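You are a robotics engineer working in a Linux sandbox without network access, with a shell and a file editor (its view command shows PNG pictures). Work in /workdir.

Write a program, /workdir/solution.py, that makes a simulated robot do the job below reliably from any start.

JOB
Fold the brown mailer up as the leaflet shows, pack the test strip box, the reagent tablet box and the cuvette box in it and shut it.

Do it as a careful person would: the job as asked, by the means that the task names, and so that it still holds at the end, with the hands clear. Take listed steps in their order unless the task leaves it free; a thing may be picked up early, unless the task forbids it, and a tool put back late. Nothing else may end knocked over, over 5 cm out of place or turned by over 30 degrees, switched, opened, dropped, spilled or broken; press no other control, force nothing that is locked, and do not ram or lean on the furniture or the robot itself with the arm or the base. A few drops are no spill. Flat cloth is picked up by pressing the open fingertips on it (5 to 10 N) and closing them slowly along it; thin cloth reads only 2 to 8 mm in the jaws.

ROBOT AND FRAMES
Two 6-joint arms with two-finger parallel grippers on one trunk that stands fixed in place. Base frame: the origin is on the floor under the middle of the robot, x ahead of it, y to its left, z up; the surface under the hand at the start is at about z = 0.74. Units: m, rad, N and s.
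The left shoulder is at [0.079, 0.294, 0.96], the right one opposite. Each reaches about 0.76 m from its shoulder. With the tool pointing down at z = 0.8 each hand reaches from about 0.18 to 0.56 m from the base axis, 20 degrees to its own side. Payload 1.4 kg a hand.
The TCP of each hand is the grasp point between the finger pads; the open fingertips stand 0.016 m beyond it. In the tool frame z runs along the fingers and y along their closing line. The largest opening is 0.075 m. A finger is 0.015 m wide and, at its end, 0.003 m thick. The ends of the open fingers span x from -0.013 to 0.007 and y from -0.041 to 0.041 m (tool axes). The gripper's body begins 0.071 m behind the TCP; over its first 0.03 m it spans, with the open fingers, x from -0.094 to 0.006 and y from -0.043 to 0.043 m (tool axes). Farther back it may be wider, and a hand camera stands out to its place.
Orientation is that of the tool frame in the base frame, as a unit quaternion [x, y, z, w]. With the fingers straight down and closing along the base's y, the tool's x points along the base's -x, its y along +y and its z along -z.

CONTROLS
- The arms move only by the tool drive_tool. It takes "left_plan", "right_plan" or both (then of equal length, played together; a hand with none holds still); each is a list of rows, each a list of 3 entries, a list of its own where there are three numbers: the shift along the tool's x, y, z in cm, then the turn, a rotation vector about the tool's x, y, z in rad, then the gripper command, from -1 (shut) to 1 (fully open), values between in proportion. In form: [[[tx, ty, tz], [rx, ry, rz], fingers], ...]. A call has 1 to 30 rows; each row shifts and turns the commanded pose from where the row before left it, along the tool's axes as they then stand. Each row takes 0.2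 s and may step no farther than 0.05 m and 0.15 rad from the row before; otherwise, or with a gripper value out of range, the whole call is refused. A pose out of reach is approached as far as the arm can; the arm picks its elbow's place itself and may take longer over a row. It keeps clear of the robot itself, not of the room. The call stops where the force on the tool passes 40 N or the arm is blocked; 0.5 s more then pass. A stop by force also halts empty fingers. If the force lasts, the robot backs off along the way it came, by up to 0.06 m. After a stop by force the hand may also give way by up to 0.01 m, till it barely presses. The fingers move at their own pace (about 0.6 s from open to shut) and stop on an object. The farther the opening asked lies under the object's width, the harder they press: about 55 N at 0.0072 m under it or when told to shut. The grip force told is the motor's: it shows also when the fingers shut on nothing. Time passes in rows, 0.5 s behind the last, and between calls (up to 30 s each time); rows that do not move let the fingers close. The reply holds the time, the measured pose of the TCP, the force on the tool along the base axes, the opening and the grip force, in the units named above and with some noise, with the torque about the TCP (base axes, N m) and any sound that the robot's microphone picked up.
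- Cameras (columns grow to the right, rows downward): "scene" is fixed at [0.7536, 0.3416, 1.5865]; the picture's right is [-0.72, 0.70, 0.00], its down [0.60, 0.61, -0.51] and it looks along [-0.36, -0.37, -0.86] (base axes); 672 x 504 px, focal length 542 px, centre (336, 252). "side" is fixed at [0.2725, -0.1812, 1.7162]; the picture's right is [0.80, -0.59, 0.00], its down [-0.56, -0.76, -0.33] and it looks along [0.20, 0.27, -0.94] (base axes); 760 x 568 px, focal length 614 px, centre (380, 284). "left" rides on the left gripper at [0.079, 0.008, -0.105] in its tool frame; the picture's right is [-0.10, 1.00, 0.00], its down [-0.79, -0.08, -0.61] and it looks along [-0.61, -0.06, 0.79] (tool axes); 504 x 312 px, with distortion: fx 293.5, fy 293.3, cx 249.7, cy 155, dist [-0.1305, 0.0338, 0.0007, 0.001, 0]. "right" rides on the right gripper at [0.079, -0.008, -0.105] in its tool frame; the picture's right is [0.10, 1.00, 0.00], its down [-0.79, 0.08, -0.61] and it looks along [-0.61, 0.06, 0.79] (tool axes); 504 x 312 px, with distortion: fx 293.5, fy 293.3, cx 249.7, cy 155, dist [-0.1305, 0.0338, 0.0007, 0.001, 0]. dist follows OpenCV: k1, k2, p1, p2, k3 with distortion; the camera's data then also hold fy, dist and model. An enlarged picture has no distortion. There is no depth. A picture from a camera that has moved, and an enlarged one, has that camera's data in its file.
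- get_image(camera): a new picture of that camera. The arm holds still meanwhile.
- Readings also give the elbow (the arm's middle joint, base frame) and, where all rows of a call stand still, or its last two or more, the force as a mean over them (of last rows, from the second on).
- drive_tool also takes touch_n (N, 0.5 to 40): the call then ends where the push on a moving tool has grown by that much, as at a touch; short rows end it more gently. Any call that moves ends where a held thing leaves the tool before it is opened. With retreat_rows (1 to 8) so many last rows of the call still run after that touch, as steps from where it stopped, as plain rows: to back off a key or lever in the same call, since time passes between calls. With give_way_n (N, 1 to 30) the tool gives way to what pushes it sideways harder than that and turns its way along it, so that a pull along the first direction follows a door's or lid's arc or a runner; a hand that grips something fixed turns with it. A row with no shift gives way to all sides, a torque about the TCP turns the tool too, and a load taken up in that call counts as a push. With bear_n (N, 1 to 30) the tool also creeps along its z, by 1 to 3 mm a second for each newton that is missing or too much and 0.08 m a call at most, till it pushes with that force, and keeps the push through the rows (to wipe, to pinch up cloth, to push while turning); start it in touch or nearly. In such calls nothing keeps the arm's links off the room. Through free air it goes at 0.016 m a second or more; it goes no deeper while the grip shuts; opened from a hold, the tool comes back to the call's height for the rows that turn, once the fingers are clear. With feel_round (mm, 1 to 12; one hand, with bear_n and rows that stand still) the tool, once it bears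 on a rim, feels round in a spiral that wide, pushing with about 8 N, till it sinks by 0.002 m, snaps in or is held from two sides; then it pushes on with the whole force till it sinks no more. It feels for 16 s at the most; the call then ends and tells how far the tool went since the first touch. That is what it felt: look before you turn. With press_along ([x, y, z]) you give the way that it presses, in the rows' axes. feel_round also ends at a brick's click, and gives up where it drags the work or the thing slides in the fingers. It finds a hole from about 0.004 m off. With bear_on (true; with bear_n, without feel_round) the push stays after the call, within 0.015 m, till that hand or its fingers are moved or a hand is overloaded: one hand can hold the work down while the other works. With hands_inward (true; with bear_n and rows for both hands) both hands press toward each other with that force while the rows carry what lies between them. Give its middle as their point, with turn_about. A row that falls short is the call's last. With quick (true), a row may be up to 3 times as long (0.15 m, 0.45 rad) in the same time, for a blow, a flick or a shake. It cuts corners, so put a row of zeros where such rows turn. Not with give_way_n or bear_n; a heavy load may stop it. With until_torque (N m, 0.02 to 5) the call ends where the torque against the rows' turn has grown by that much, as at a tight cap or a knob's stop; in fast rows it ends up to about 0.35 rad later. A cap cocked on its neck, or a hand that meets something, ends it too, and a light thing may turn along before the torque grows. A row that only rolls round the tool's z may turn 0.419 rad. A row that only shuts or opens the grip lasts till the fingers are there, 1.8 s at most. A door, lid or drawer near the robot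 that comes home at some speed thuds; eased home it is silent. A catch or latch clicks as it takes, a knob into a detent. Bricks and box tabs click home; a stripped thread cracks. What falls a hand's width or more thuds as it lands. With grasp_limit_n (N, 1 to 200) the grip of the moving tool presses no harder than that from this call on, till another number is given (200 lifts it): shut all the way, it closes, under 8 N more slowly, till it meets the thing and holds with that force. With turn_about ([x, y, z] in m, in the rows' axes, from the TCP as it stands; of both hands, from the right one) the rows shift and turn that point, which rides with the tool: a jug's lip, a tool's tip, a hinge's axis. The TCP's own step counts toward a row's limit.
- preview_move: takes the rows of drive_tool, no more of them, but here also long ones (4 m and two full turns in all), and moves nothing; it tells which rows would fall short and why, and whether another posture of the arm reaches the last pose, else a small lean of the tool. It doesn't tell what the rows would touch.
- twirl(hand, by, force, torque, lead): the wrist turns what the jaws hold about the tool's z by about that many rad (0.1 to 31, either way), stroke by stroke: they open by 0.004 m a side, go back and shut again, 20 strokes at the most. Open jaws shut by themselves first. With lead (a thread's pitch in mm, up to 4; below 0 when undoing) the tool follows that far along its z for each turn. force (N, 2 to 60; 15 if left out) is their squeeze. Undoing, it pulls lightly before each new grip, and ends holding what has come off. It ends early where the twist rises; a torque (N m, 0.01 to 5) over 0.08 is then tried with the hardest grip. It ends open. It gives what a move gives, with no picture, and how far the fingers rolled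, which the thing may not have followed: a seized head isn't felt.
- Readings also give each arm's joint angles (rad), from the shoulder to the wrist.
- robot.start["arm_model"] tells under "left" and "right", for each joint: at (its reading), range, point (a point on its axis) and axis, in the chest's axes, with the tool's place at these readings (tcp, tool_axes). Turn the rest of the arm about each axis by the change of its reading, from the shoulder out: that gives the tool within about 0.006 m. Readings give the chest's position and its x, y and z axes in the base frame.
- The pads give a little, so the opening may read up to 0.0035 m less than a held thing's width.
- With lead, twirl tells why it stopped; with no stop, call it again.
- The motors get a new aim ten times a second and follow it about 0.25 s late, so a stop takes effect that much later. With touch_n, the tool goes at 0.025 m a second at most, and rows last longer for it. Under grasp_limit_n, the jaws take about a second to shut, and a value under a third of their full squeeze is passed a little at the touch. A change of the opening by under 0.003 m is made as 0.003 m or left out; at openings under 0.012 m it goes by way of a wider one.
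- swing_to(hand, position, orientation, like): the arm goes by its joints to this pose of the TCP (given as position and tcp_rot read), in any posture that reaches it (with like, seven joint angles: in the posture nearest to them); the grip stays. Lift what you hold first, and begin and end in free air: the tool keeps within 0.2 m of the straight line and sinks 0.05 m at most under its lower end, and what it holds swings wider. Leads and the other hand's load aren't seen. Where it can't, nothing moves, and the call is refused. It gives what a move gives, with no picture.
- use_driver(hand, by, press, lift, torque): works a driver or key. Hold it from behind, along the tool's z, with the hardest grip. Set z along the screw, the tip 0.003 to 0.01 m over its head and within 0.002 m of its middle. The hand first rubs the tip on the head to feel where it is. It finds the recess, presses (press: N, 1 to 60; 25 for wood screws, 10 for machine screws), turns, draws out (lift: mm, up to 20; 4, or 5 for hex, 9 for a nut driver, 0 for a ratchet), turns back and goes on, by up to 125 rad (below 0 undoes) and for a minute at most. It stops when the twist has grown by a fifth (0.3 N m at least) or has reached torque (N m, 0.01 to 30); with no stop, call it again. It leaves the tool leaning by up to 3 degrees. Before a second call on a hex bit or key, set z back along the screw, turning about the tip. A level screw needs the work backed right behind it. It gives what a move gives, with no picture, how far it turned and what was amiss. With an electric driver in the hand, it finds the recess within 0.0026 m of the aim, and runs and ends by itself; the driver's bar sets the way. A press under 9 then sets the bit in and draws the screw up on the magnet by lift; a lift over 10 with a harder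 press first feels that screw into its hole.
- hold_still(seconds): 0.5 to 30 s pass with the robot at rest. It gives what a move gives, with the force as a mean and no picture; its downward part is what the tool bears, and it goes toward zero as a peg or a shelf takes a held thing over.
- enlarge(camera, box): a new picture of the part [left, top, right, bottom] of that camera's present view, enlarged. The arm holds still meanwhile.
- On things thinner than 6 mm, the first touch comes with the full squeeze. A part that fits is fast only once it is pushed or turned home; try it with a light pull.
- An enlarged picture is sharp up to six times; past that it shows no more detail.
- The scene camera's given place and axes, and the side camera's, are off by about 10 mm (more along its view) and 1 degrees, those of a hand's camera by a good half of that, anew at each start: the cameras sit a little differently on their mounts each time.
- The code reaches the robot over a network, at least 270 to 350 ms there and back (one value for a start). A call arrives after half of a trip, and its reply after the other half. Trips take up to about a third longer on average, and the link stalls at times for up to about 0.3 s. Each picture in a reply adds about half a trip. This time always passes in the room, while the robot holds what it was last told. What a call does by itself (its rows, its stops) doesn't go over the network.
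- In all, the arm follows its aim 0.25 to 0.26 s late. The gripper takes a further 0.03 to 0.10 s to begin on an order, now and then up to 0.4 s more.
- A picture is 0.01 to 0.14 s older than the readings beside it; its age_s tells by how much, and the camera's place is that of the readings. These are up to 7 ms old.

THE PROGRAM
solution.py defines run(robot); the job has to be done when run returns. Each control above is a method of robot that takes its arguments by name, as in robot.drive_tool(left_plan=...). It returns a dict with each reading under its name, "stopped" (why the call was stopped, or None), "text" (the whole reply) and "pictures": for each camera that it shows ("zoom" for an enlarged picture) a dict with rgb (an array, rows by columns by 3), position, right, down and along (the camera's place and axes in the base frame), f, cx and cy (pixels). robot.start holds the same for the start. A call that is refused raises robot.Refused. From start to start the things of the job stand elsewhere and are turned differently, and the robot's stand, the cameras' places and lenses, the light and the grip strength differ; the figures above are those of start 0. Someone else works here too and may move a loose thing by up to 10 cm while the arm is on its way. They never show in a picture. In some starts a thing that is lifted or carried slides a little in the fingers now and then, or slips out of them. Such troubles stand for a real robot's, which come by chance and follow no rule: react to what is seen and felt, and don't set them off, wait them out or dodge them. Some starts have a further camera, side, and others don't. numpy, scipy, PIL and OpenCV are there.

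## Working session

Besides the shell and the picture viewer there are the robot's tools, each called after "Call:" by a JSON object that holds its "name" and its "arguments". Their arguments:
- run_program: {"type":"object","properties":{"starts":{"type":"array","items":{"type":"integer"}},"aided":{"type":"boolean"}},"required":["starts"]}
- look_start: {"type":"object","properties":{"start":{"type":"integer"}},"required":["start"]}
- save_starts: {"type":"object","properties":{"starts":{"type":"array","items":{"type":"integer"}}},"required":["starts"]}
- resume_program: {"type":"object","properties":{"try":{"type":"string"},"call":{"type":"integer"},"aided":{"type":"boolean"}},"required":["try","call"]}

Start 0 reads:
time: 0.0
left_position: [0.3401, 0.2035, 0.9513]
left_tcp_rot: [0.001, 1.0, 0.001, 0.004]
left_wrist_force: [-0.5, -0.2, 0.6]
left_wrist_torque: [-0.01, -0.01, 0.0]
left_finger_gap: 0.075
left_grasp_force: 0.1
left_joint angles: [0.291, 0.251, 0.0, 1.655, 1.23, 1.576, 0.29]
left_elbow: [0.142, 0.275, 1.216]
right_position: [0.32, -0.0963, 0.9521]
right_tcp_rot: [-0.001, 1.0, 0.003, 0.001]
right_wrist_force: [0.1, -0.4, 0.3]
right_wrist_torque: [0.01, 0.01, 0.04]
right_finger_gap: 0.075
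right_grasp_force: 0.0
right_joint angles: [0.588, 0.361, 0.0, 1.508, 1.269, 1.567, 0.588]
right_elbow: [0.1539, -0.2369, 1.207]
chest position: [0.0, 0.0001, 0.9599]
chest axes: [[1.0, 0.0, 0.0], [0.0, 1.0, 0.0], [0.0, 0.0, 1.0]]
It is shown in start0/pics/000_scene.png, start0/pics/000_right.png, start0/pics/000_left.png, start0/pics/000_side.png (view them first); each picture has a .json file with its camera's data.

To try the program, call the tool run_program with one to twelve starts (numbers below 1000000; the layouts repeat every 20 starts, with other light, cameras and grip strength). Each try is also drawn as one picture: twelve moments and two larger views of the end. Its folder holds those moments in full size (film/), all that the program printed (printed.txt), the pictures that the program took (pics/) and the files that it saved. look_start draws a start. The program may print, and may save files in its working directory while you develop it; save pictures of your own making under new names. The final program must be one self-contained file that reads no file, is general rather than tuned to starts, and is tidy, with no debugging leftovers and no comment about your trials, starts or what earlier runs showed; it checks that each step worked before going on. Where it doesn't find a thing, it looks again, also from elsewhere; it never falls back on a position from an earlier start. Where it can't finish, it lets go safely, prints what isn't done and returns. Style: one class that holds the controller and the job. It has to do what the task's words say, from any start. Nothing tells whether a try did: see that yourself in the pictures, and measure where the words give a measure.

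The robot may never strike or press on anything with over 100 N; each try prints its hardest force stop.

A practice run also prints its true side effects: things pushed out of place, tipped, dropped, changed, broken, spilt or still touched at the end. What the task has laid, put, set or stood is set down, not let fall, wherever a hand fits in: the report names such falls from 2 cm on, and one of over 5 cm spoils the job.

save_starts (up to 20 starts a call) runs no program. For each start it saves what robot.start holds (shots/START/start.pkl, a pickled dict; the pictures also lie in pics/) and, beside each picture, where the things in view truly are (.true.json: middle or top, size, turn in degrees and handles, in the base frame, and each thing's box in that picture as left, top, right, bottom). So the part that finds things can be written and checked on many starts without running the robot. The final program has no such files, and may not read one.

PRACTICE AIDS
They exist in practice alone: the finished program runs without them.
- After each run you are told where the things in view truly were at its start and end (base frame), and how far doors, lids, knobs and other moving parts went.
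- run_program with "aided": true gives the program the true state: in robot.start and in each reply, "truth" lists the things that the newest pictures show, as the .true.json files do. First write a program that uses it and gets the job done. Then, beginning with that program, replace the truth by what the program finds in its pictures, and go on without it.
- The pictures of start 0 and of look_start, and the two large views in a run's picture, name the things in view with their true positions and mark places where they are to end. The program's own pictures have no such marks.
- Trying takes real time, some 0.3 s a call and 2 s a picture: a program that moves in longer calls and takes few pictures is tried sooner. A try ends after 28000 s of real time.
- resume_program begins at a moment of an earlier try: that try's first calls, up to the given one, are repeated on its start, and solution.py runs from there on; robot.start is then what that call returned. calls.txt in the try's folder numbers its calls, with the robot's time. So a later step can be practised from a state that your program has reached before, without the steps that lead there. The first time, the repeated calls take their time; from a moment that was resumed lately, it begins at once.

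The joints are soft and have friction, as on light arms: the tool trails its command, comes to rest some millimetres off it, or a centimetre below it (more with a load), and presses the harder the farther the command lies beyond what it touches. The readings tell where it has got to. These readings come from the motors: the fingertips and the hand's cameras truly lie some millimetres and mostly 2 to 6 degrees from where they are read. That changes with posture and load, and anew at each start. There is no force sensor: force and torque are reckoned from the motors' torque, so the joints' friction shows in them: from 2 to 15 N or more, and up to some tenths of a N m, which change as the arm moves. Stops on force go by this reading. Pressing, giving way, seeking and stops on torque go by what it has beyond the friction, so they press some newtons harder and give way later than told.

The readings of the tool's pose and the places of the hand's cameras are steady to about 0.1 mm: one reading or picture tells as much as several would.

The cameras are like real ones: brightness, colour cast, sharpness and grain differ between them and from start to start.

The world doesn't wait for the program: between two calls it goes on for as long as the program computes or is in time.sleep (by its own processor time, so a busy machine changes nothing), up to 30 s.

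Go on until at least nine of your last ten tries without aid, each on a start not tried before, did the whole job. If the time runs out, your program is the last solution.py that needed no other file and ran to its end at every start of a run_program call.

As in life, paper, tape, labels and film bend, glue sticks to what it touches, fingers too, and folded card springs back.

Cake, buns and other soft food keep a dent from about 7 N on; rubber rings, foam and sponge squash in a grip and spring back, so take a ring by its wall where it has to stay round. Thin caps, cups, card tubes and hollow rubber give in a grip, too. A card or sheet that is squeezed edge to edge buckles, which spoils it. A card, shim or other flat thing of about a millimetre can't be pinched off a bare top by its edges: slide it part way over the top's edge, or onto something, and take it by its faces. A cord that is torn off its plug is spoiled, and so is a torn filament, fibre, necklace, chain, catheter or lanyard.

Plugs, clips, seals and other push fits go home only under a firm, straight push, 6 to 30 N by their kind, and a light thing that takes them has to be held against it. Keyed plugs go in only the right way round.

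```bash
cd /workdir; ls -laR . | head -50; cat start0/pics/*.json
```

```text
.:
total 16
drwxr-xr-x  4 agent agent 4096 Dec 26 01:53 .
drwxr-xr-x 22 root  root  4096 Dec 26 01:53 ..
drwxr-xr-x  2 agent agent 4096 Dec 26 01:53 pics
drwxr-xr-x  3 agent agent 4096 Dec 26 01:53 start0

./pics:
total 8
drwxr-xr-x 2 agent agent 4096 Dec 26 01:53 .
drwxr-xr-x 4 agent agent 4096 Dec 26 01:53 ..

./start0:
total 12
drwxr-xr-x 3 agent agent 4096 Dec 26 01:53 .
drwxr-xr-x 4 agent agent 4096 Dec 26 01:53 ..
drwxr-xr-x 2 agent agent 4096 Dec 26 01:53 pics

./start0/pics:
total 1632
drwxr-xr-x 2 agent agent   4096 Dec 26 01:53 .
drwxr-xr-x 3 agent agent   4096 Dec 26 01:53 ..
-rw-r--r-- 1 agent agent    274 Jan  1  1970 000_left.json
-rw-r--r-- 1 agent agent 243568 Jan  1  1970 000_left.png
-rw-r--r-- 1 agent agent    275 Jan  1  1970 000_right.json
-rw-r--r-- 1 agent agent 202472 Jan  1  1970 000_right.png
-rw-r--r-- 1 agent agent    197 Jan  1  1970 000_scene.json
-rw-r--r-- 1 agent agent 488950 Jan  1  1970 000_scene.png
-rw-r--r-- 1 agent agent    197 Jan  1  1970 000_side.json
-rw-r--r-- 1 agent agent 700767 Jan  1  1970 000_side.png
{"position": [0.2597, 0.2109, 1.0562], "right": [0.0985, 0.9951, 0.0043], "down": [0.7814, -0.08, 0.6189], "along": [0.6162, -0.0576, -0.7855], "f": 293.5, "cx": 249.7, "cy": 155.0, "fy": 293.3, "dist": [-0.1305, 0.0338, 0.0007, 0.001, 0], "model": "radial", "age_s": 0.027}{"position": [0.2405, -0.1054, 1.0563], "right": [-0.0993, 0.995, 0.0067], "down": [0.7857, 0.0743, 0.6141], "along": [0.6105, 0.0662, -0.7892], "f": 293.5, "cx": 249.7, "cy": 155.0, "fy": 293.3, "dist": [-0.1305, 0.0338, 0.0007, 0.001, 0], "model": "radial", "age_s": 0.034}{"position": [0.7536, 0.3416, 1.5865], "right": [-0.7161, 0.698, 0.0], "down": [0.5986, 0.6141, -0.5144], "along":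 [-0.3591, -0.3684, -0.8575], "f": 541.6, "cx": 336.0, "cy": 252.0, "age_s": 0.045}{"position": [0.2725, -0.1812, 1.7162], "right": [0.8041, -0.5945, 0.0], "down": [-0.5606, -0.7582, -0.333], "along": [0.198, 0.2678, -0.9429], "f": 614.1, "cx": 380.0, "cy": 284.0, "age_s": 0.018}
```

View /workdir/start0/pics/000_scene.png

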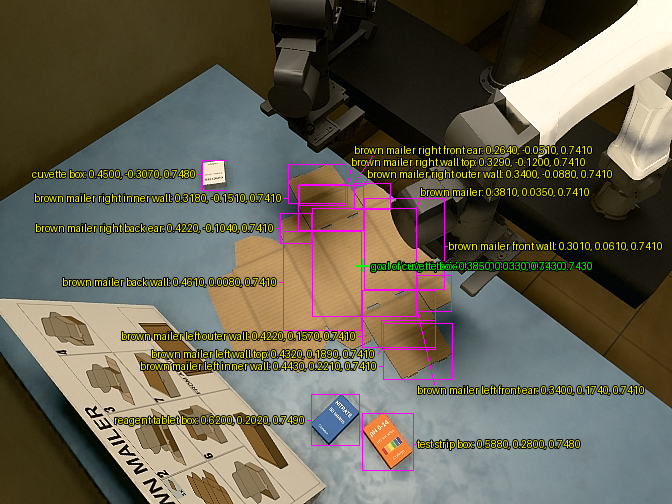

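View /workdir/start0/pics/000_side.png

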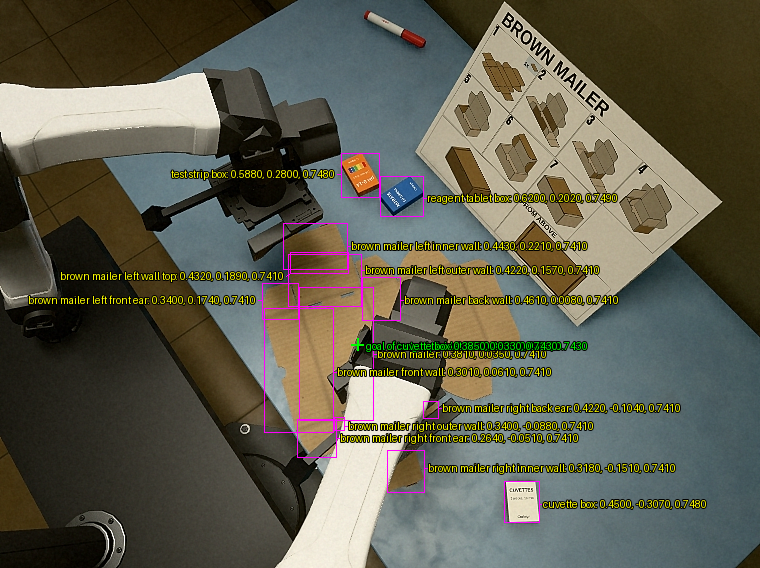

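View /workdir/start0/pics/000_left.png

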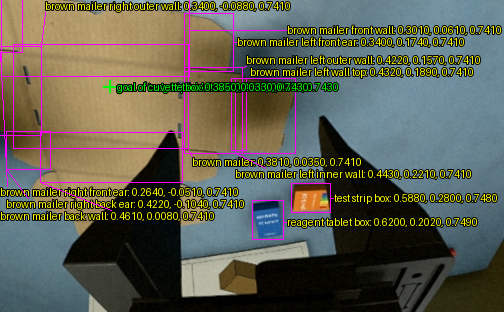

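View /workdir/start0/pics/000_right.png

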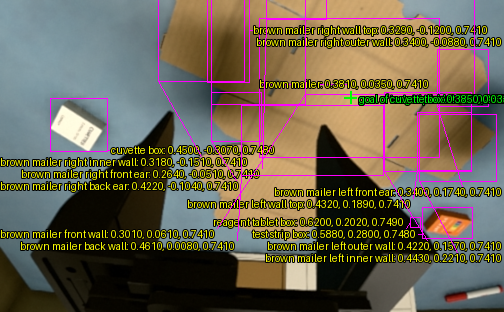

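Call:
{"name": "save_starts", "arguments": {"starts": [0,1,2,3,4,5,6,7,8,9,10,11,12,13,14,15,16,17,18,19]}}

```text
shots/0: start.pkl, pics/000_scene.true.json, pics/000_right.true.json, pics/000_left.true.json, pics/000_side.true.json
shots/1: start.pkl, pics/000_scene.true.json, pics/000_right.true.json, pics/000_left.true.json, pics/000_side.true.json
shots/2: start.pkl, pics/000_scene.true.json, pics/000_right.true.json, pics/000_left.true.json, pics/000_side.true.json
shots/3: start.pkl, pics/000_scene.true.json, pics/000_right.true.json, pics/000_left.true.json, pics/000_side.true.json
shots/4: start.pkl, pics/000_scene.true.json, pics/000_right.true.json, pics/000_left.true.json, pics/000_side.true.json
shots/5: start.pkl, pics/000_scene.true.json, pics/000_right.true.json, pics/000_left.true.json, pics/000_side.true.json
shots/6: start.pkl, pics/000_scene.true.json, pics/000_right.true.json, pics/000_left.true.json, pics/000_side.true.json
shots/7: start.pkl, pics/000_scene.true.json, pics/000_right.true.json, pics/000_left.true.json, pics/000_side.true.json
shots/8: start.pkl, pics/000_scene.true.json, pics/000_right.true.json, pics/000_left.true.json, pics/000_side.true.json
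shots/9: start.pkl, pics/000_scene.true.json, pics/000_right.true.json, pics/000_left.true.json, pics/000_side.true.json
shots/10: start.pkl, pics/000_scene.true.json, pics/000_right.true.json, pics/000_left.true.json, pics/000_side.true.json
shots/11: start.pkl, pics/000_scene.true.json, pics/000_right.true.json, pics/000_left.true.json, pics/000_side.true.json
shots/12: start.pkl, pics/000_scene.true.json, pics/000_right.true.json, pics/000_left.true.json, pics/000_side.true.json
shots/13: start.pkl, pics/000_scene.true.json, pics/000_right.true.json, pics/000_left.true.json, pics/000_side.true.json
shots/14: start.pkl, pics/000_scene.true.json, pics/000_right.true.json, pics/000_left.true.json, pics/000_side.true.json
shots/15: start.pkl, pics/000_scene.true.json, pics/000_right.true.json, pics/000_left.true.json, pics/000_side.true.json
shots/16: start.pkl, pics/000_scene.true.json, pics/000_right.true.json, pics/000_left.true.json, pics/000_side.true.json
shots/17: start.pkl, pics/000_scene.true.json, pics/000_right.true.json, pics/000_left.true.json, pics/000_side.true.json
shots/18: start.pkl, pics/000_scene.true.json, pics/000_right.true.json, pics/000_left.true.json, pics/000_side.true.json
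shots/19: start.pkl, pics/000_scene.true.json, pics/000_right.true.json, pics/000_left.true.json, pics/000_side.true.json
```

```bash
cd /workdir; ls; ls shots/0 shots/0/* ; nproc; free -g; python3 -c "import numpy, scipy, cv2, PIL; print(numpy.__version__, scipy.__version__, cv2.__version__, PIL.__version__)"; pip list 2>/dev/null
```

```text
pics
shots
start0
shots/0/start.pkl

shots/0:
pics
start.pkl

shots/0/pics:
000_left.json
000_left.png
000_left.true.json
000_right.json
000_right.png
000_right.true.json
000_scene.json
000_scene.png
000_scene.true.json
000_side.json
000_side.png
000_side.true.json
2
               total        used        free      shared  buff/cache   available
Mem:               3           0           3           0           0           3
Swap:              0           0           0
2.3.5 1.16.1 4.12.0 12.3.0
```

```bash
cd /workdir; python3 -c "
import json,pickle
d=json.load(open('shots/0/pics/000_scene.true.json'))
for t in (d if isinstance(d,list) else d.items()): print(t)
s=pickle.load(open('shots/0/start.pkl','rb'))
for k,v in s.items():
    if k=='pictures':
        for c,p in v.items(): print(c,{a:(b.shape if hasattr(b,'shape') and b.ndim==3 else b) for a,b in p.items()})
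    else: print(k,v)
"; which gcc g++ cc clang; python3 --version; python3 -c "import matplotlib" ; python3 -c "import mujoco"
```

```text
('time_s', 0.0)
('things', [{'name': 'brown mailer', 'centre': [0.381, 0.035, 0.741], 'size': [0.196, 0.108, 0.003], 'yaw': -109.0, 'tilt': 0, 'foot_top_z': [0.74, 0.743], 'box': [312, 208, 416, 316]}, {'name': 'test strip box', 'centre': [0.588, 0.28, 0.748], 'size': [0.042, 0.07, 0.017], 'yaw': 170.0, 'tilt': 0, 'foot_top_z': [0.74, 0.757], 'box': [362, 413, 413, 470]}, {'name': 'brown mailer inside', 'top': [0.385, 0.033, 0.743], 'size': [0.152, 0.081], 'yaw': -109.0}, {'name': 'reagent tablet box', 'centre': [0.62, 0.202, 0.749], 'size': [0.04, 0.066, 0.018], 'yaw': 89.0, 'tilt': 0, 'foot_top_z': [0.74, 0.758], 'box': [311, 394, 359, 445]}, {'name': 'cuvette box', 'centre': [0.45, -0.307, 0.748], 'size': [0.044, 0.056, 0.017], 'yaw': -36.0, 'tilt': 0, 'foot_top_z': [0.74, 0.757], 'box': [202, 160, 227, 190]}, {'name': 'brown mailer right outer wall', 'centre': [0.34, -0.088, 0.741], 'moves': 'turns', 'axis': [-0.95, 0.32, 0.0], 'pivot': [0.35, -0.059, 0.741], 'now': -0.0, 'shut_open': [90.0, 0.0], 'box': [298, 185, 363, 230]}, {'name': 'brown mailer right wall top', 'centre': [0.329, -0.12, 0.741], 'moves': 'turns', 'axis': [-0.95, 0.32, 0.0], 'pivot': [0.33, -0.116, 0.741], 'now': 0.0, 'shut_open': [90.0, 0.0], 'box': [299, 184, 347, 205]}, {'name': 'brown mailer left front ear', 'centre': [0.34, 0.174, 0.741], 'handles': [[0.349, 0.19, 0.741]], 'moves': 'turns', 'axis': [0.95, -0.32, 0.0], 'pivot': [0.33, 0.152, 0.741], 'now': -0.0, 'shut_open': [90.0, 0.0], 'box': [417, 275, 451, 311]}, {'name': 'brown mailer right inner wall', 'centre': [0.318, -0.151, 0.741], 'handles': [[0.311, -0.172, 0.741]], 'moves': 'turns', 'axis': [-0.95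, 0.32, 0.0], 'pivot': [0.328, -0.123, 0.741], 'now': 0.0, 'shut_open': [90.0, 0.0], 'box': [288, 164, 345, 203]}, {'name': 'brown mailer right front ear', 'centre': [0.264, -0.051, 0.741], 'handles': [[0.262, -0.07, 0.741]], 'moves': 'turns', 'axis': [-0.95, 0.32, 0.0], 'pivot': [0.27, -0.028, 0.741], 'now': -0.0, 'shut_open': [90.0, 0.0], 'box': [354, 183, 390, 209]}, {'name': 'brown mailer left wall top', 'centre': [0.432, 0.189, 0.741], 'moves': 'turns', 'axis': [0.95, -0.32, 0.0], 'pivot': [0.431, 0.186, 0.741], 'now': 0.0, 'shut_open': [90.0, 0.0], 'box': [381, 320, 435, 349]}, {'name': 'brown mailer left outer wall', 'centre': [0.422, 0.157, 0.741], 'moves': 'turns', 'axis': [0.95, -0.32, 0.0], 'pivot': [0.412, 0.128, 0.741], 'now': -0.0, 'shut_open': [90.0, 0.0], 'box': [362, 290, 435, 347]}, {'name': 'brown mailer right back ear', 'centre': [0.422, -0.104, 0.741], 'handles': [[0.412, -0.12, 0.741]], 'moves': 'turns', 'axis': [-0.95, 0.32, 0.0], 'pivot': [0.431, -0.082, 0.741], 'now': 0.0, 'shut_open': [90.0, 0.0], 'box': [280, 213, 311, 243]}, {'name': 'brown mailer left inner wall', 'centre': [0.443, 0.221, 0.741], 'handles': [[0.45, 0.242, 0.741]], 'moves': 'turns', 'axis': [0.95, -0.32, 0.0], 'pivot': [0.434, 0.192, 0.741], 'now': 0.0, 'shut_open': [90.0, 0.0], 'box': [383, 323, 452, 379]}, {'name': 'brown mailer front wall', 'centre': [0.301, 0.061, 0.741], 'moves': 'turns', 'axis': [0.32, 0.95, 0.0], 'pivot': [0.33, 0.052, 0.741], 'now': 0.0, 'shut_open': [90.0, 0.0], 'box': [364, 198, 444, 289]}, {'name': 'brown mailer back wall', 'centre': [0.461, 0.008, 0.741], 'moves': 'turns', 'axis': [-0.32, -0.95, 0.0], 'pivot': [0.432, 0.018, 0.741], 'now': -0.0, 'shut_open': [90.0, 0.0], 'box': [283, 231, 361, 330]}])
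stopped None
text time: 0.0
left_position: [0.3401, 0.2035, 0.9513]
left_tcp_rot: [0.001, 1.0, 0.001, 0.004]
left_wrist_force: [-0.5, -0.2, 0.6]
left_wrist_torque: [-0.01, -0.01, 0.0]
left_finger_gap: 0.075
left_grasp_force: 0.1
left_joint angles: [0.291, 0.251, 0.0, 1.655, 1.23, 1.576, 0.29]
left_elbow: [0.142, 0.275, 1.216]
right_position: [0.32, -0.0963, 0.9521]
right_tcp_rot: [-0.001, 1.0, 0.003, 0.001]
right_wrist_force: [0.1, -0.4, 0.3]
right_wrist_torque: [0.01, 0.01, 0.04]
right_finger_gap: 0.075
right_grasp_force: 0.0
right_joint angles: [0.588, 0.361, 0.0, 1.508, 1.269, 1.567, 0.588]
right_elbow: [0.1539, -0.2369, 1.207]
chest position: [0.0, 0.0001, 0.9599]
chest axes: [[1.0, 0.0, 0.0], [0.0, 1.0, 0.0], [0.0, 0.0, 1.0]]
time 0.0
left_position [0.3401, 0.2035, 0.9513]
left_tcp_rot [0.001, 1.0, 0.001, 0.004]
left_wrist_force [-0.5, -0.2, 0.6]
left_wrist_torque [-0.01, -0.01, 0.0]
left_finger_gap 0.075
left_grasp_force 0.1
left_joint angles [0.291, 0.251, 0.0, 1.655, 1.23, 1.576, 0.29]
left_elbow [0.142, 0.275, 1.216]
right_position [0.32, -0.0963, 0.9521]
right_tcp_rot [-0.001, 1.0, 0.003, 0.001]
right_wrist_force [0.1, -0.4, 0.3]
right_wrist_torque [0.01, 0.01, 0.04]
right_finger_gap 0.075
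right_grasp_force 0.0
right_joint angles [0.588, 0.361, 0.0, 1.508, 1.269, 1.567, 0.588]
right_elbow [0.1539, -0.2369, 1.207]
chest position [0.0, 0.0001, 0.9599]
chest axes [[1.0, 0.0, 0.0], [0.0, 1.0, 0.0], [0.0, 0.0, 1.0]]
scene {'position': array([0.7536, 0.3416, 1.5865]), 'right': array([-0.7161,  0.698 ,  0.    ]), 'down': array([ 0.5986,  0.6141, -0.5144]), 'along': array([-0.3591, -0.3684, -0.8575]), 'f': 541.6, 'cx': 336.0, 'cy': 252.0, 'age_s': 0.045, 'rgb': (504, 672, 3)}
right {'position': array([ 0.2405, -0.1054,  1.0563]), 'right': array([-0.0993,  0.995 ,  0.0067]), 'down': array([0.7857, 0.0743, 0.6141]), 'along': array([ 0.6105,  0.0662, -0.7892]), 'f': 293.5, 'cx': 249.7, 'cy': 155.0, 'fy': 293.3, 'dist': array([-0.1305,  0.0338,  0.0007,  0.001 ,  0.    ]), 'model': 'radial', 'age_s': 0.034, 'rgb': (312, 504, 3)}
left {'position': array([0.2597, 0.2109, 1.0562]), 'right': array([0.0985, 0.9951, 0.0043]), 'down': array([ 0.7814, -0.08  ,  0.6189]), 'along': array([ 0.6162, -0.0576, -0.7855]), 'f': 293.5, 'cx': 249.7, 'cy': 155.0, 'fy': 293.3, 'dist': array([-0.1305,  0.0338,  0.0007,  0.001 ,  0.    ]), 'model': 'radial', 'age_s': 0.027, 'rgb': (312, 504, 3)}
side {'position': array([ 0.2725, -0.1812,  1.7162]), 'right': array([ 0.8041, -0.5945,  0.    ]), 'down': array([-0.5606, -0.7582, -0.333 ]), 'along': array([ 0.198 ,  0.2678, -0.9429]), 'f': 614.1, 'cx': 380.0, 'cy': 284.0, 'age_s': 0.018, 'rgb': (568, 760, 3)}
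arm_model {'left': {'at': [0.29199, 0.25045, 0.0, 1.65405, 1.22993, 1.57551, 0.2899], 'range': [[-2.58309, 3.01942], [-1.53589, 2.05949], [0.0, 0.0], [0.03491, 3.05433], [-1.53589, 1.53589], [0.03491, 3.10669], [-2.05949, 2.05949]], 'point': [[0.06, 0.3, -0.0409], [0.0791, 0.2942, 0.0], [0.0791, 0.2942, 0.0], [0.1418, 0.2754, 0.2558], [0.3823, 0.2031, 0.2322], [0.4207, 0.1916, 0.1585], [0.3831, 0.203, 0.1229]], 'axis': [[0.0, 0.0, -1.0], [0.2879, 0.9577, 0.0], [0.0, 0.0, 0.0], [0.2879, 0.9577, 0.0], [0.2879, 0.9577, 0.0], [0.9577, -0.2879, 0.007], [-0.0081, -0.0025, 1.0]], 'slides': [False, False, False, False, False, False, False], 'tcp': [0.3402, 0.2035, -0.0085], 'tool_axes': [[-1.0, 0.0021, -0.0081], [0.002, 1.0, 0.0025], [0.0081, 0.0025, -1.0]]}, 'right': {'at': [0.58835, 0.36059, 0.0, 1.50831, 1.26833, 1.56661, 0.58748], 'range': [[-2.58309, 3.01942], [-1.53589, 2.05949], [0.0, 0.0], [0.03491, 3.05433], [-1.53589, 1.53589], [0.03491, 3.10669], [-2.05949, 2.05949]], 'point': [[0.06, -0.3, -0.0409], [0.0766, -0.2889, 0.0], [0.0766, -0.2889, 0.0], [0.1541, -0.2372, 0.247], [0.3636, -0.0974, 0.2324], [0.3967, -0.0753, 0.1585], [0.3639, -0.097, 0.1231]], 'axis': [[0.0, 0.0, 1.0], [-0.5551, 0.8318, 0.0], [0.0, 0.0, 0.0], [-0.5551, 0.8318, 0.0], [-0.5551, 0.8318, 0.0], [-0.8318, -0.5551, -0.0042], [0.0011, 0.0058, -1.0]], 'slides': [False, False, False, False, False, False, False], 'tcp': [0.32, -0.0963, -0.008], 'tool_axes': [[-1.0, -0.001, -0.0012], [-0.0011, 1.0, 0.0058], [0.0011, 0.0058, -1.0]]}}
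Python 3.13.15which: no gcc in (/usr/local/sbin:/usr/local/bin:/usr/sbin:/usr/bin:/sbin:/bin)
which: no g++ in (/usr/local/sbin:/usr/local/bin:/usr/sbin:/usr/bin:/sbin:/bin)
which: no cc in (/usr/local/sbin:/usr/local/bin:/usr/sbin:/usr/bin:/sbin:/bin)
which: no clang in (/usr/local/sbin:/usr/local/bin:/usr/sbin:/usr/bin:/sbin:/bin)
Traceback (most recent call last):
  File "<string>", line 1, in <module>
    import matplotlib
ModuleNotFoundError: No module named 'matplotlib'
```

View /workdir/shots/0/pics/000_side.png

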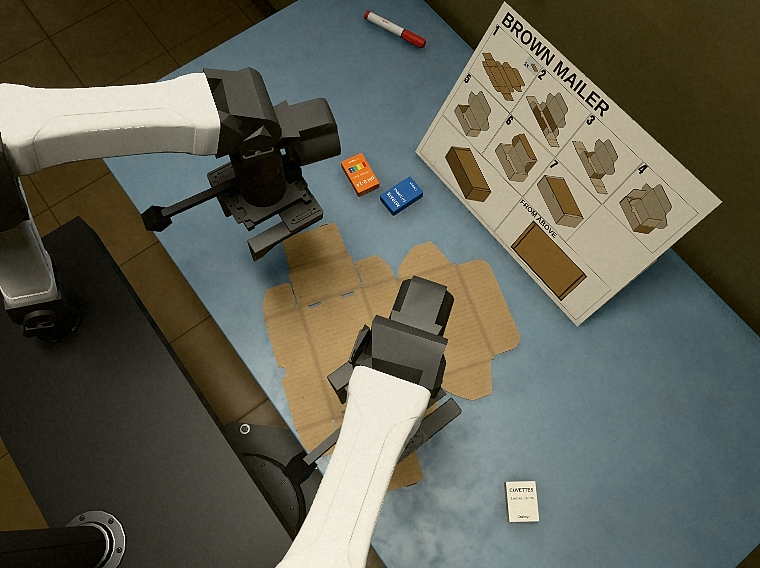

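```bash
cd /workdir; cat > montage.py <<'E'
import sys
from PIL import Image, ImageDraw
def montage(files,out,cols=3,w=None,labels=None):
    ims=[Image.open(f).convert('RGB') if isinstance(f,str) else f for f in files]
    w=w or ims[0].width
    ims=[i.resize((w,int(i.height*w/i.width)),Image.LANCZOS) for i in ims]
    h=max(i.height for i in ims)
    rows=(len(ims)+cols-1)//cols
    M=Image.new('RGB',(cols*w,rows*h))
    for k,i in enumerate(ims):
        d=ImageDraw.Draw(i); lab=labels[k] if labels else (files[k][-40:] if isinstance(files[k],str) else str(k))
        d.rectangle([0,0,6*len(lab)+4,12],fill=(0,0,0)); d.text((2,0),lab,fill=(255,255,0))
        M.paste(i,((k%cols)*w,(k//cols)*h))
    M.save(out)
if __name__=='__main__':
    montage(sys.argv[4:],sys.argv[1],int(sys.argv[2]),int(sys.argv[3]))
E
mkdir -p v; python3 montage.py v/m1.png 4 480 $(for i in 0 1 2 3 4 5 6 7 8 9 10 11; do echo shots/$i/pics/000_scene.png; done); python3 montage.py v/m2.png 4 480 $(for i in 12 13 14 15 16 17 18 19; do echo shots/$i/pics/000_scene.png; done)
python3 -c "
import json,pickle,numpy as np
for i in range(20):
    s=pickle.load(open(f'shots/{i}/start.pkl','rb'))
    T={}
    for c in ['scene','side','left','right']:
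        for t in json.load(open(f'shots/{i}/pics/000_{c}.true.json'))['things']: T[t['name']]=t
    print(i,s['left_position'],s['right_position'],s['chest position'],s['pictures']['scene']['position'],s['pictures']['side']['position'])
    for n,t in T.items():
        if 'size' in t: print('    ',n,t.get('centre',t.get('top')),t['size'],t['yaw'])
    print('    ',[n[13:] for n in T if 'size' not in T[n]]) if i<2 else 0
"
```

```text
0 [0.3401, 0.2035, 0.9513] [0.32, -0.0963, 0.9521] [0.0, 0.0001, 0.9599] [0.7536 0.3416 1.5865] [ 0.2725 -0.1812  1.7162]
     brown mailer [0.381, 0.035, 0.741] [0.196, 0.108, 0.003] -109.0
     test strip box [0.588, 0.28, 0.748] [0.042, 0.07, 0.017] 170.0
     brown mailer inside [0.385, 0.033, 0.743] [0.152, 0.081] -109.0
     reagent tablet box [0.62, 0.202, 0.749] [0.04, 0.066, 0.018] 89.0
     cuvette box [0.45, -0.307, 0.748] [0.044, 0.056, 0.017] -36.0
     ['right outer wall', 'right wall top', 'left front ear', 'right inner wall', 'right front ear', 'left wall top', 'left outer wall', 'right back ear', 'left inner wall', 'front wall', 'back wall']
1 [0.308, 0.3204, 1.0238] [0.2728, -0.0142, 0.9519] [0.0, -0.0001, 0.9599] [0.0746 0.9189 1.722 ] [ 4.6670e-01 -1.0000e-03  2.0798e+00]
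     brown mailer [0.279, 0.124, 0.741] [0.196, 0.108, 0.003] -82.0
     test strip box [0.519, 0.338, 0.748] [0.042, 0.07, 0.017] 40.0
     brown mailer inside [0.283, 0.125, 0.743] [0.152, 0.081] -82.0
     reagent tablet box [0.411, 0.412, 0.749] [0.04, 0.066, 0.018] 118.0
     cuvette box [0.346, -0.202, 0.748] [0.044, 0.056, 0.017] -82.0
     ['right outer wall', 'right wall top', 'right front ear', 'right inner wall', 'right back ear', 'front wall', 'back wall', 'right lid wing', 'left inner wall', 'left wall top', 'left back ear']
2 [0.2422, 0.4818, 0.9888] [0.2678, -0.0547, 0.9516] [0.0001, -0.0, 0.9599] [0.1774 0.5925 1.6756] [0.1357 0.1395 2.1916]
     brown mailer [0.39, 0.005, 0.741] [0.196, 0.108, 0.003] -73.0
     test strip box [0.538, 0.283, 0.748] [0.042, 0.07, 0.017] 91.0
     brown mailer inside [0.394, 0.006, 0.743] [0.152, 0.081] -73.0
     reagent tablet box [0.669, 0.327, 0.749] [0.04, 0.066, 0.018] -153.0
     cuvette box [0.362, -0.331, 0.748] [0.044, 0.056, 0.017] -63.0
3 [0.2919, 0.267, 1.0044] [0.3749, -0.4511, 0.9496] [0.0, -0.0001, 0.96] [ 0.2384 -0.5578  1.6174] [0.1965 0.0781 1.7949]
     brown mailer [0.392, 0.032, 0.741] [0.196, 0.108, 0.003] -99.0
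     test strip box [0.428, 0.415, 0.748] [0.042, 0.07, 0.017] 83.0
     brown mailer inside [0.396, 0.031, 0.743] [0.152, 0.081] -99.0
     reagent tablet box [0.361, 0.322, 0.749] [0.04, 0.066, 0.018] 73.0
     cuvette box [0.469, -0.207, 0.748] [0.044, 0.056, 0.017] 155.0
4 [0.2031, 0.5163, 0.9951] [0.2691, -0.0508, 0.9518] [0.0001, 0.0003, 0.96] [0.194  0.6171 1.621 ] [0.0398 0.2583 2.0839]
     brown mailer [0.357, 0.098, 0.741] [0.196, 0.108, 0.003] -100.0
     test strip box [0.533, 0.332, 0.748] [0.042, 0.07, 0.017] -168.0
     brown mailer inside [0.361, 0.098, 0.743] [0.152, 0.081] -100.0
     reagent tablet box [0.539, 0.43, 0.749] [0.04, 0.066, 0.018] -149.0
     cuvette box [0.53, -0.212, 0.748] [0.044, 0.056, 0.017] 156.0
5 [0.3361, 0.208, 0.9848] [0.3154, -0.1099, 0.9521] [0.0, -0.0002, 0.96] [0.2961 0.8159 1.3816] [0.1372 0.0281 1.7807]
     brown mailer [0.328, -0.034, 0.741] [0.196, 0.108, 0.003] -90.0
     test strip box [0.346, 0.345, 0.748] [0.042, 0.07, 0.017] 127.0
     brown mailer inside [0.332, -0.034, 0.743] [0.152, 0.081] -90.0
     reagent tablet box [0.554, 0.22, 0.749] [0.04, 0.066, 0.018] 117.0
     cuvette box [0.563, -0.28, 0.748] [0.044, 0.056, 0.017] -83.0
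6 [0.3103, 0.3327, 0.9884] [0.2733, 0.0117, 0.9522] [-0.0, -0.0002, 0.96] [ 0.7191 -0.2341  1.611 ] [ 0.1186 -0.0162  1.7413]
     brown mailer [0.312, 0.096, 0.741] [0.196, 0.108, 0.003] -75.0
     test strip box [0.389, 0.403, 0.748] [0.042, 0.07, 0.017] 85.0
     brown mailer inside [0.316, 0.097, 0.743] [0.152, 0.081] -75.0
     reagent tablet box [0.25, 0.408, 0.749] [0.04, 0.066, 0.018] -113.0
     cuvette box [0.303, -0.199, 0.748] [0.044, 0.056, 0.017] 109.0
7 [0.3503, 0.2553, 0.9518] [0.2678, -0.0552, 1.0096] [-0.0, 0.0, 0.96] [ 0.3703 -0.4014  1.5688] [0.1342 0.1403 2.0224]
     brown mailer [0.445, 0.055, 0.741] [0.196, 0.108, 0.003] -111.0
     test strip box [0.586, 0.351, 0.748] [0.042, 0.07, 0.017] 70.0
     brown mailer inside [0.449, 0.054, 0.743] [0.152, 0.081] -111.0
     reagent tablet box [0.633, 0.242, 0.749] [0.04, 0.066, 0.018] 114.0
     cuvette box [0.578, -0.21, 0.748] [0.044, 0.056, 0.017] -144.0
8 [0.3343, 0.2102, 0.9514] [0.271, -0.0348, 0.952] [-0.0001, -0.0001, 0.96] [0.1226 0.808  1.3652] [-0.5424  2.6135  1.4398]
     brown mailer [0.304, 0.031, 0.741] [0.196, 0.108, 0.003] -95.0
     test strip box [0.247, 0.391, 0.748] [0.042, 0.07, 0.017] -85.0
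     brown mailer inside [0.308, 0.031, 0.743] [0.152, 0.081] -95.0
     reagent tablet box [0.548, 0.32, 0.749] [0.04, 0.066, 0.018] 169.0
     cuvette box [0.213, -0.333, 0.748] [0.044, 0.056, 0.017] 149.0
9 [0.2894, 0.1682, 1.0106] [0.2677, -0.0558, 0.9954] [0.0, -0.0001, 0.9602] [0.5287 0.6587 1.455 ] [ 0.0499 -0.0945  2.0913]
     brown mailer [0.273, 0.02, 0.741] [0.196, 0.108, 0.003] -97.0
     test strip box [0.279, 0.321, 0.748] [0.042, 0.07, 0.017] -31.0
     brown mailer inside [0.277, 0.02, 0.743] [0.152, 0.081] -97.0
     reagent tablet box [0.435, 0.203, 0.749] [0.04, 0.066, 0.018] -56.0
     cuvette box [0.478, -0.273, 0.748] [0.044, 0.056, 0.017] -140.0
10 [0.324, 0.2239, 0.9867] [0.3263, -0.0745, 0.952] [-0.0001, -0.0001, 0.9599] [0.0657 0.8769 1.3583] [0.0632 0.0873 2.1395]
     brown mailer [0.353, 0.018, 0.741] [0.196, 0.108, 0.003] -55.0
     test strip box [0.402, 0.495, 0.748] [0.042, 0.07, 0.017] 142.0
     brown mailer inside [0.356, 0.02, 0.743] [0.152, 0.081] -55.0
     reagent tablet box [0.535, 0.368, 0.749] [0.04, 0.066, 0.018] -17.0
     cuvette box [0.565, -0.22, 0.748] [0.044, 0.056, 0.017] -134.0
11 [0.3155, 0.1094, 0.9518] [0.3019, -0.1414, 1.0094] [0.0002, -0.0, 0.9601] [0.511  0.6536 1.4568] [ 0.3025 -0.0908  1.7521]
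     brown mailer [0.418, -0.092, 0.741] [0.196, 0.108, 0.003] -89.0
     test strip box [0.448, 0.309, 0.748] [0.042, 0.07, 0.017] -9.0
     brown mailer inside [0.422, -0.092, 0.743] [0.152, 0.081] -89.0
     reagent tablet box [0.318, 0.213, 0.749] [0.04, 0.066, 0.018] 28.0
     cuvette box [0.583, -0.319, 0.748] [0.044, 0.056, 0.017] -175.0
12 [0.2907, 0.1653, 1.0095] [0.268, -0.0547, 0.9835] [-0.0001, 0.0002, 0.9599] [0.6794 0.5546 1.5871] [0.2008 0.0408 1.7968]
     brown mailer [0.344, -0.037, 0.741] [0.196, 0.108, 0.003] -81.0
     test strip box [0.371, 0.296, 0.748] [0.042, 0.07, 0.017] 109.0
     brown mailer inside [0.348, -0.037, 0.743] [0.152, 0.081] -81.0
     reagent tablet box [0.458, 0.351, 0.749] [0.04, 0.066, 0.018] -21.0
     cuvette box [0.601, -0.268, 0.748] [0.044, 0.056, 0.017] 114.0
13 [0.3241, 0.3174, 0.98] [0.2725, 0.0134, 0.9518] [-0.0001, -0.0, 0.96] [0.8527 0.5444 1.5266] [-0.0198  0.8508  1.1185]
     brown mailer [0.336, 0.113, 0.741] [0.196, 0.108, 0.003] -90.0
     test strip box [0.413, 0.35, 0.748] [0.042, 0.07, 0.017] -130.0
     brown mailer inside [0.34, 0.113, 0.743] [0.152, 0.081] -90.0
     reagent tablet box [0.529, 0.331, 0.749] [0.04, 0.066, 0.018] -122.0
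     cuvette box [0.541, -0.074, 0.748] [0.044, 0.056, 0.017] 86.0
14 [0.3143, 0.1126, 0.9517] [0.3604, -0.158, 0.9522] [0.0001, 0.0002, 0.96] [0.1071 0.9071 1.6364] [ 0.1881 -0.1813  1.682 ]
     brown mailer [0.413, -0.045, 0.741] [0.196, 0.108, 0.003] -88.0
     test strip box [0.427, 0.297, 0.748] [0.042, 0.07, 0.017] -49.0
     brown mailer inside [0.417, -0.045, 0.743] [0.152, 0.081] -88.0
     reagent tablet box [0.573, 0.173, 0.749] [0.04, 0.066, 0.018] 158.0
     cuvette box [0.584, -0.242, 0.748] [0.044, 0.056, 0.017] 28.0
15 [0.3257, 0.3092, 1.0178] [0.2731, 0.0049, 0.9521] [0.0, -0.0001, 0.96] [-0.0326  1.0702  1.4826] [0.1609 0.2447 1.7141]
     brown mailer [0.272, 0.086, 0.741] [0.196, 0.108, 0.003] -124.0
     test strip box [0.288, 0.38, 0.748] [0.042, 0.07, 0.017] -94.0
     brown mailer inside [0.275, 0.084, 0.743] [0.152, 0.081] -124.0
     reagent tablet box [0.487, 0.203, 0.749] [0.04, 0.066, 0.018] -46.0
     cuvette box [0.376, -0.17, 0.748] [0.044, 0.056, 0.017] 18.0
16 [0.3751, 0.2932, 0.9517] [0.3258, -0.0782, 0.9518] [-0.0, 0.0001, 0.9601] [-0.0259  0.7225  1.3918] [0.2034 0.0415 1.7917]
     brown mailer [0.356, 0.009, 0.741] [0.196, 0.108, 0.003] -85.0
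     test strip box [0.516, 0.378, 0.748] [0.042, 0.07, 0.017] 173.0
     brown mailer inside [0.36, 0.01, 0.743] [0.152, 0.081] -85.0
     reagent tablet box [0.301, 0.296, 0.749] [0.04, 0.066, 0.018] -110.0
     cuvette box [0.278, -0.244, 0.748] [0.044, 0.056, 0.017] -64.0
17 [0.2328, 0.491, 0.9941] [0.3262, -0.0745, 0.9517] [-0.0002, 0.0001, 0.9599] [-0.1717 -0.3684  1.9098] [0.4289 0.1822 1.7838]
     brown mailer [0.303, -0.005, 0.741] [0.196, 0.108, 0.003] -70.0
     test strip box [0.501, 0.252, 0.748] [0.042, 0.07, 0.017] -65.0
     brown mailer inside [0.307, -0.003, 0.743] [0.152, 0.081] -70.0
     reagent tablet box [0.558, 0.377, 0.749] [0.04, 0.066, 0.018] -92.0
     cuvette box [0.498, -0.223, 0.748] [0.044, 0.056, 0.017] 17.0
18 [0.3278, 0.2203, 0.9839] [0.2721, -0.0272, 0.952] [-0.0, -0.0001, 0.9599] [0.7351 0.5335 1.5114] [0.1392 0.0167 1.7376]
     brown mailer [0.349, 0.052, 0.741] [0.196, 0.108, 0.003] -103.0
     test strip box [0.512, 0.268, 0.748] [0.042, 0.07, 0.017] -148.0
     brown mailer inside [0.353, 0.052, 0.743] [0.152, 0.081] -103.0
     reagent tablet box [0.366, 0.361, 0.749] [0.04, 0.066, 0.018] -2.0
     cuvette box [0.485, -0.301, 0.748] [0.044, 0.056, 0.017] -29.0
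19 [0.2947, 0.1566, 1.0255] [0.2586, -0.0883, 0.9951] [0.0001, -0.0, 0.9599] [ 0.667  -0.418   1.6148] [ 0.045 -0.114  2.092]
     brown mailer [0.284, -0.007, 0.741] [0.196, 0.108, 0.003] -101.0
     test strip box [0.465, 0.225, 0.748] [0.042, 0.07, 0.017] 109.0
     brown mailer inside [0.288, -0.008, 0.743] [0.152, 0.081] -101.0
     reagent tablet box [0.216, 0.263, 0.749] [0.04, 0.066, 0.018] -5.0
     cuvette box [0.356, -0.413, 0.748] [0.044, 0.056, 0.017] -119.0
```

View /workdir/v/m1.png

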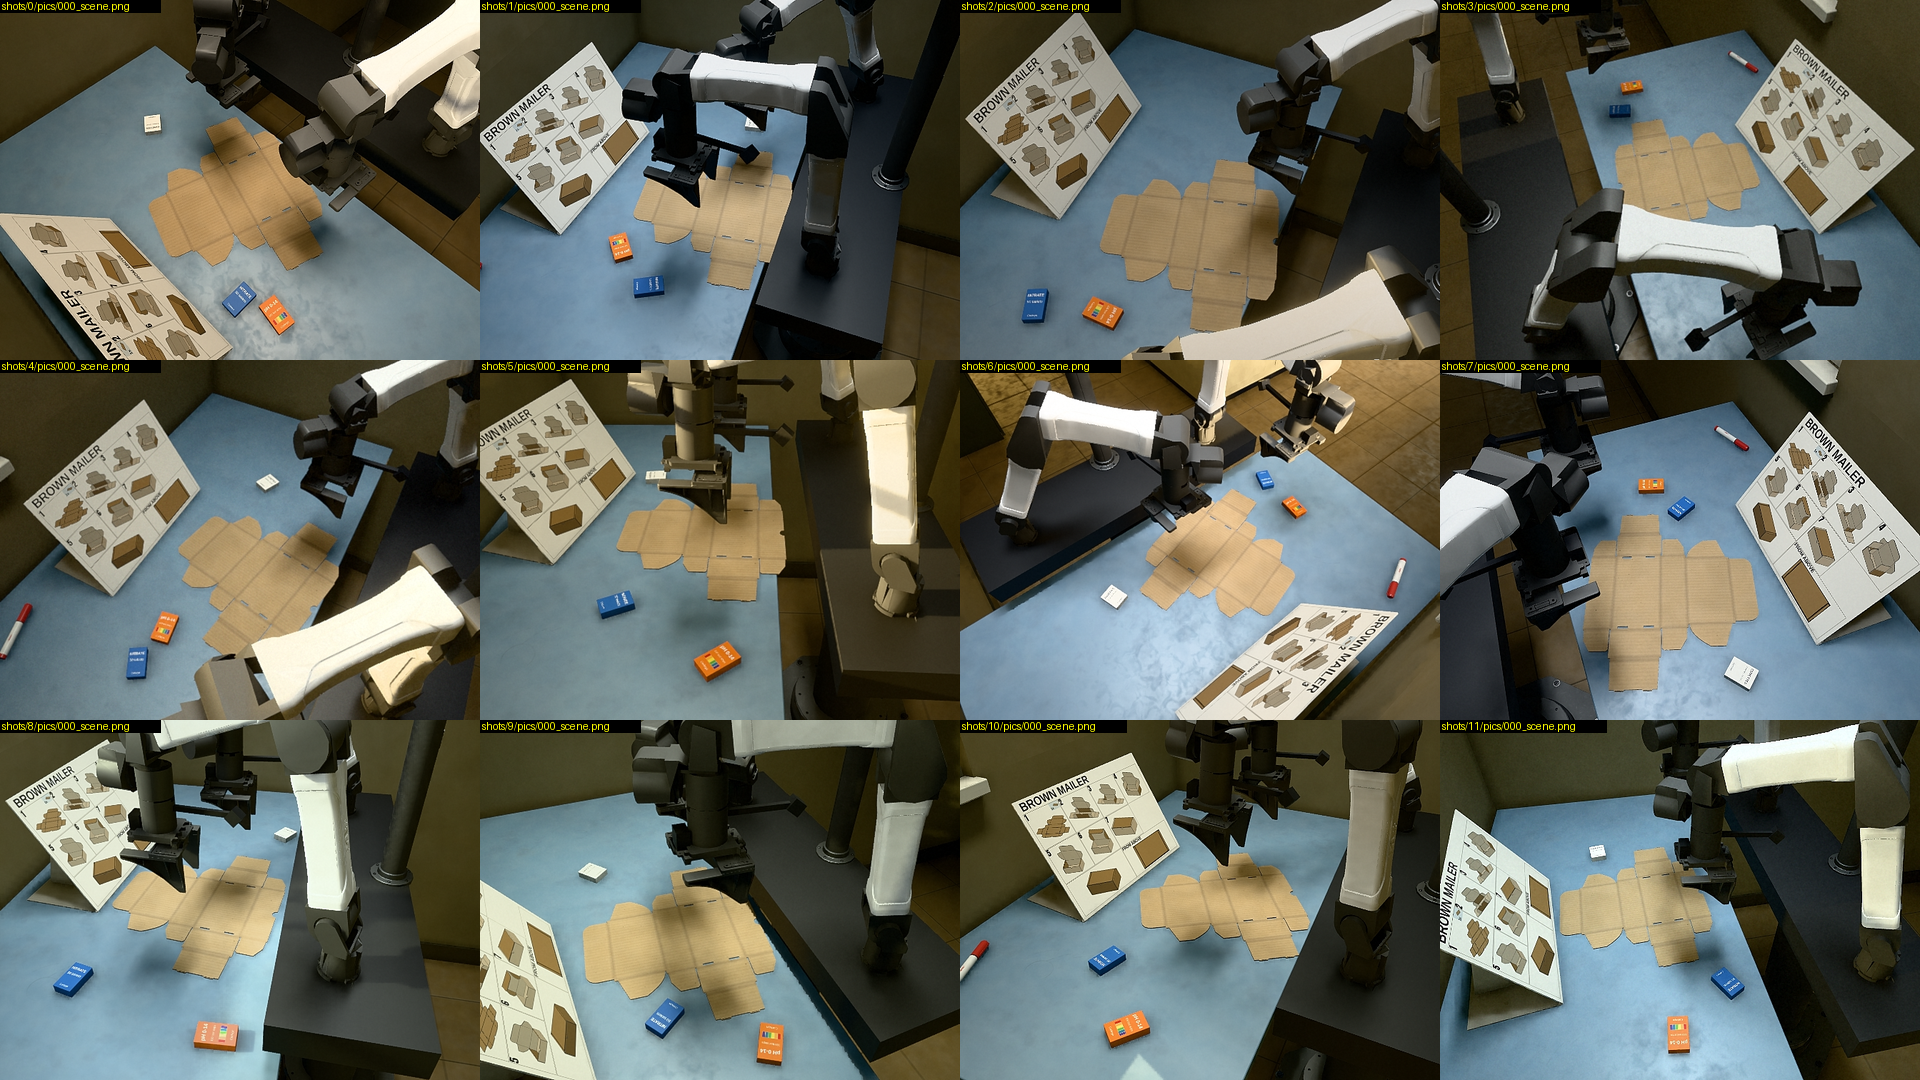

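```bash
cd /workdir; cat > solution.py <<'E'
import numpy as np, pickle
from PIL import Image
def run(robot):
    print([m for m in dir(robot) if not m.startswith('_')])
    print(robot.start.keys())
    for t in robot.start.get('truth',[]): print(t)
    r=robot.drive_tool(right_plan=[[[0,-3.5,-1],[0,0,0],1]]*8,left_plan=[[[0,2.5,-1],[0,0,0],1]]*8)
    print(r['text']); print(r.keys()); print(r['pictures'].keys())
    print(r.get('truth'))
    boxes=[[410,0,730,330],[460,30,580,150],[520,60,640,190],[580,130,700,260],[430,80,550,220],[490,130,610,310],[240,200,540,500]]
    out=[]
    for b in boxes:
        r=robot.enlarge(camera='side',box=b)
        p=r['pictures']['zoom']; print({k:(v.shape if k=='rgb' else v) for k,v in p.items()})
        print(r['text'])
    r=robot.get_image(camera='side')
    print(r['text'])
E
```

```text
(no output)
```

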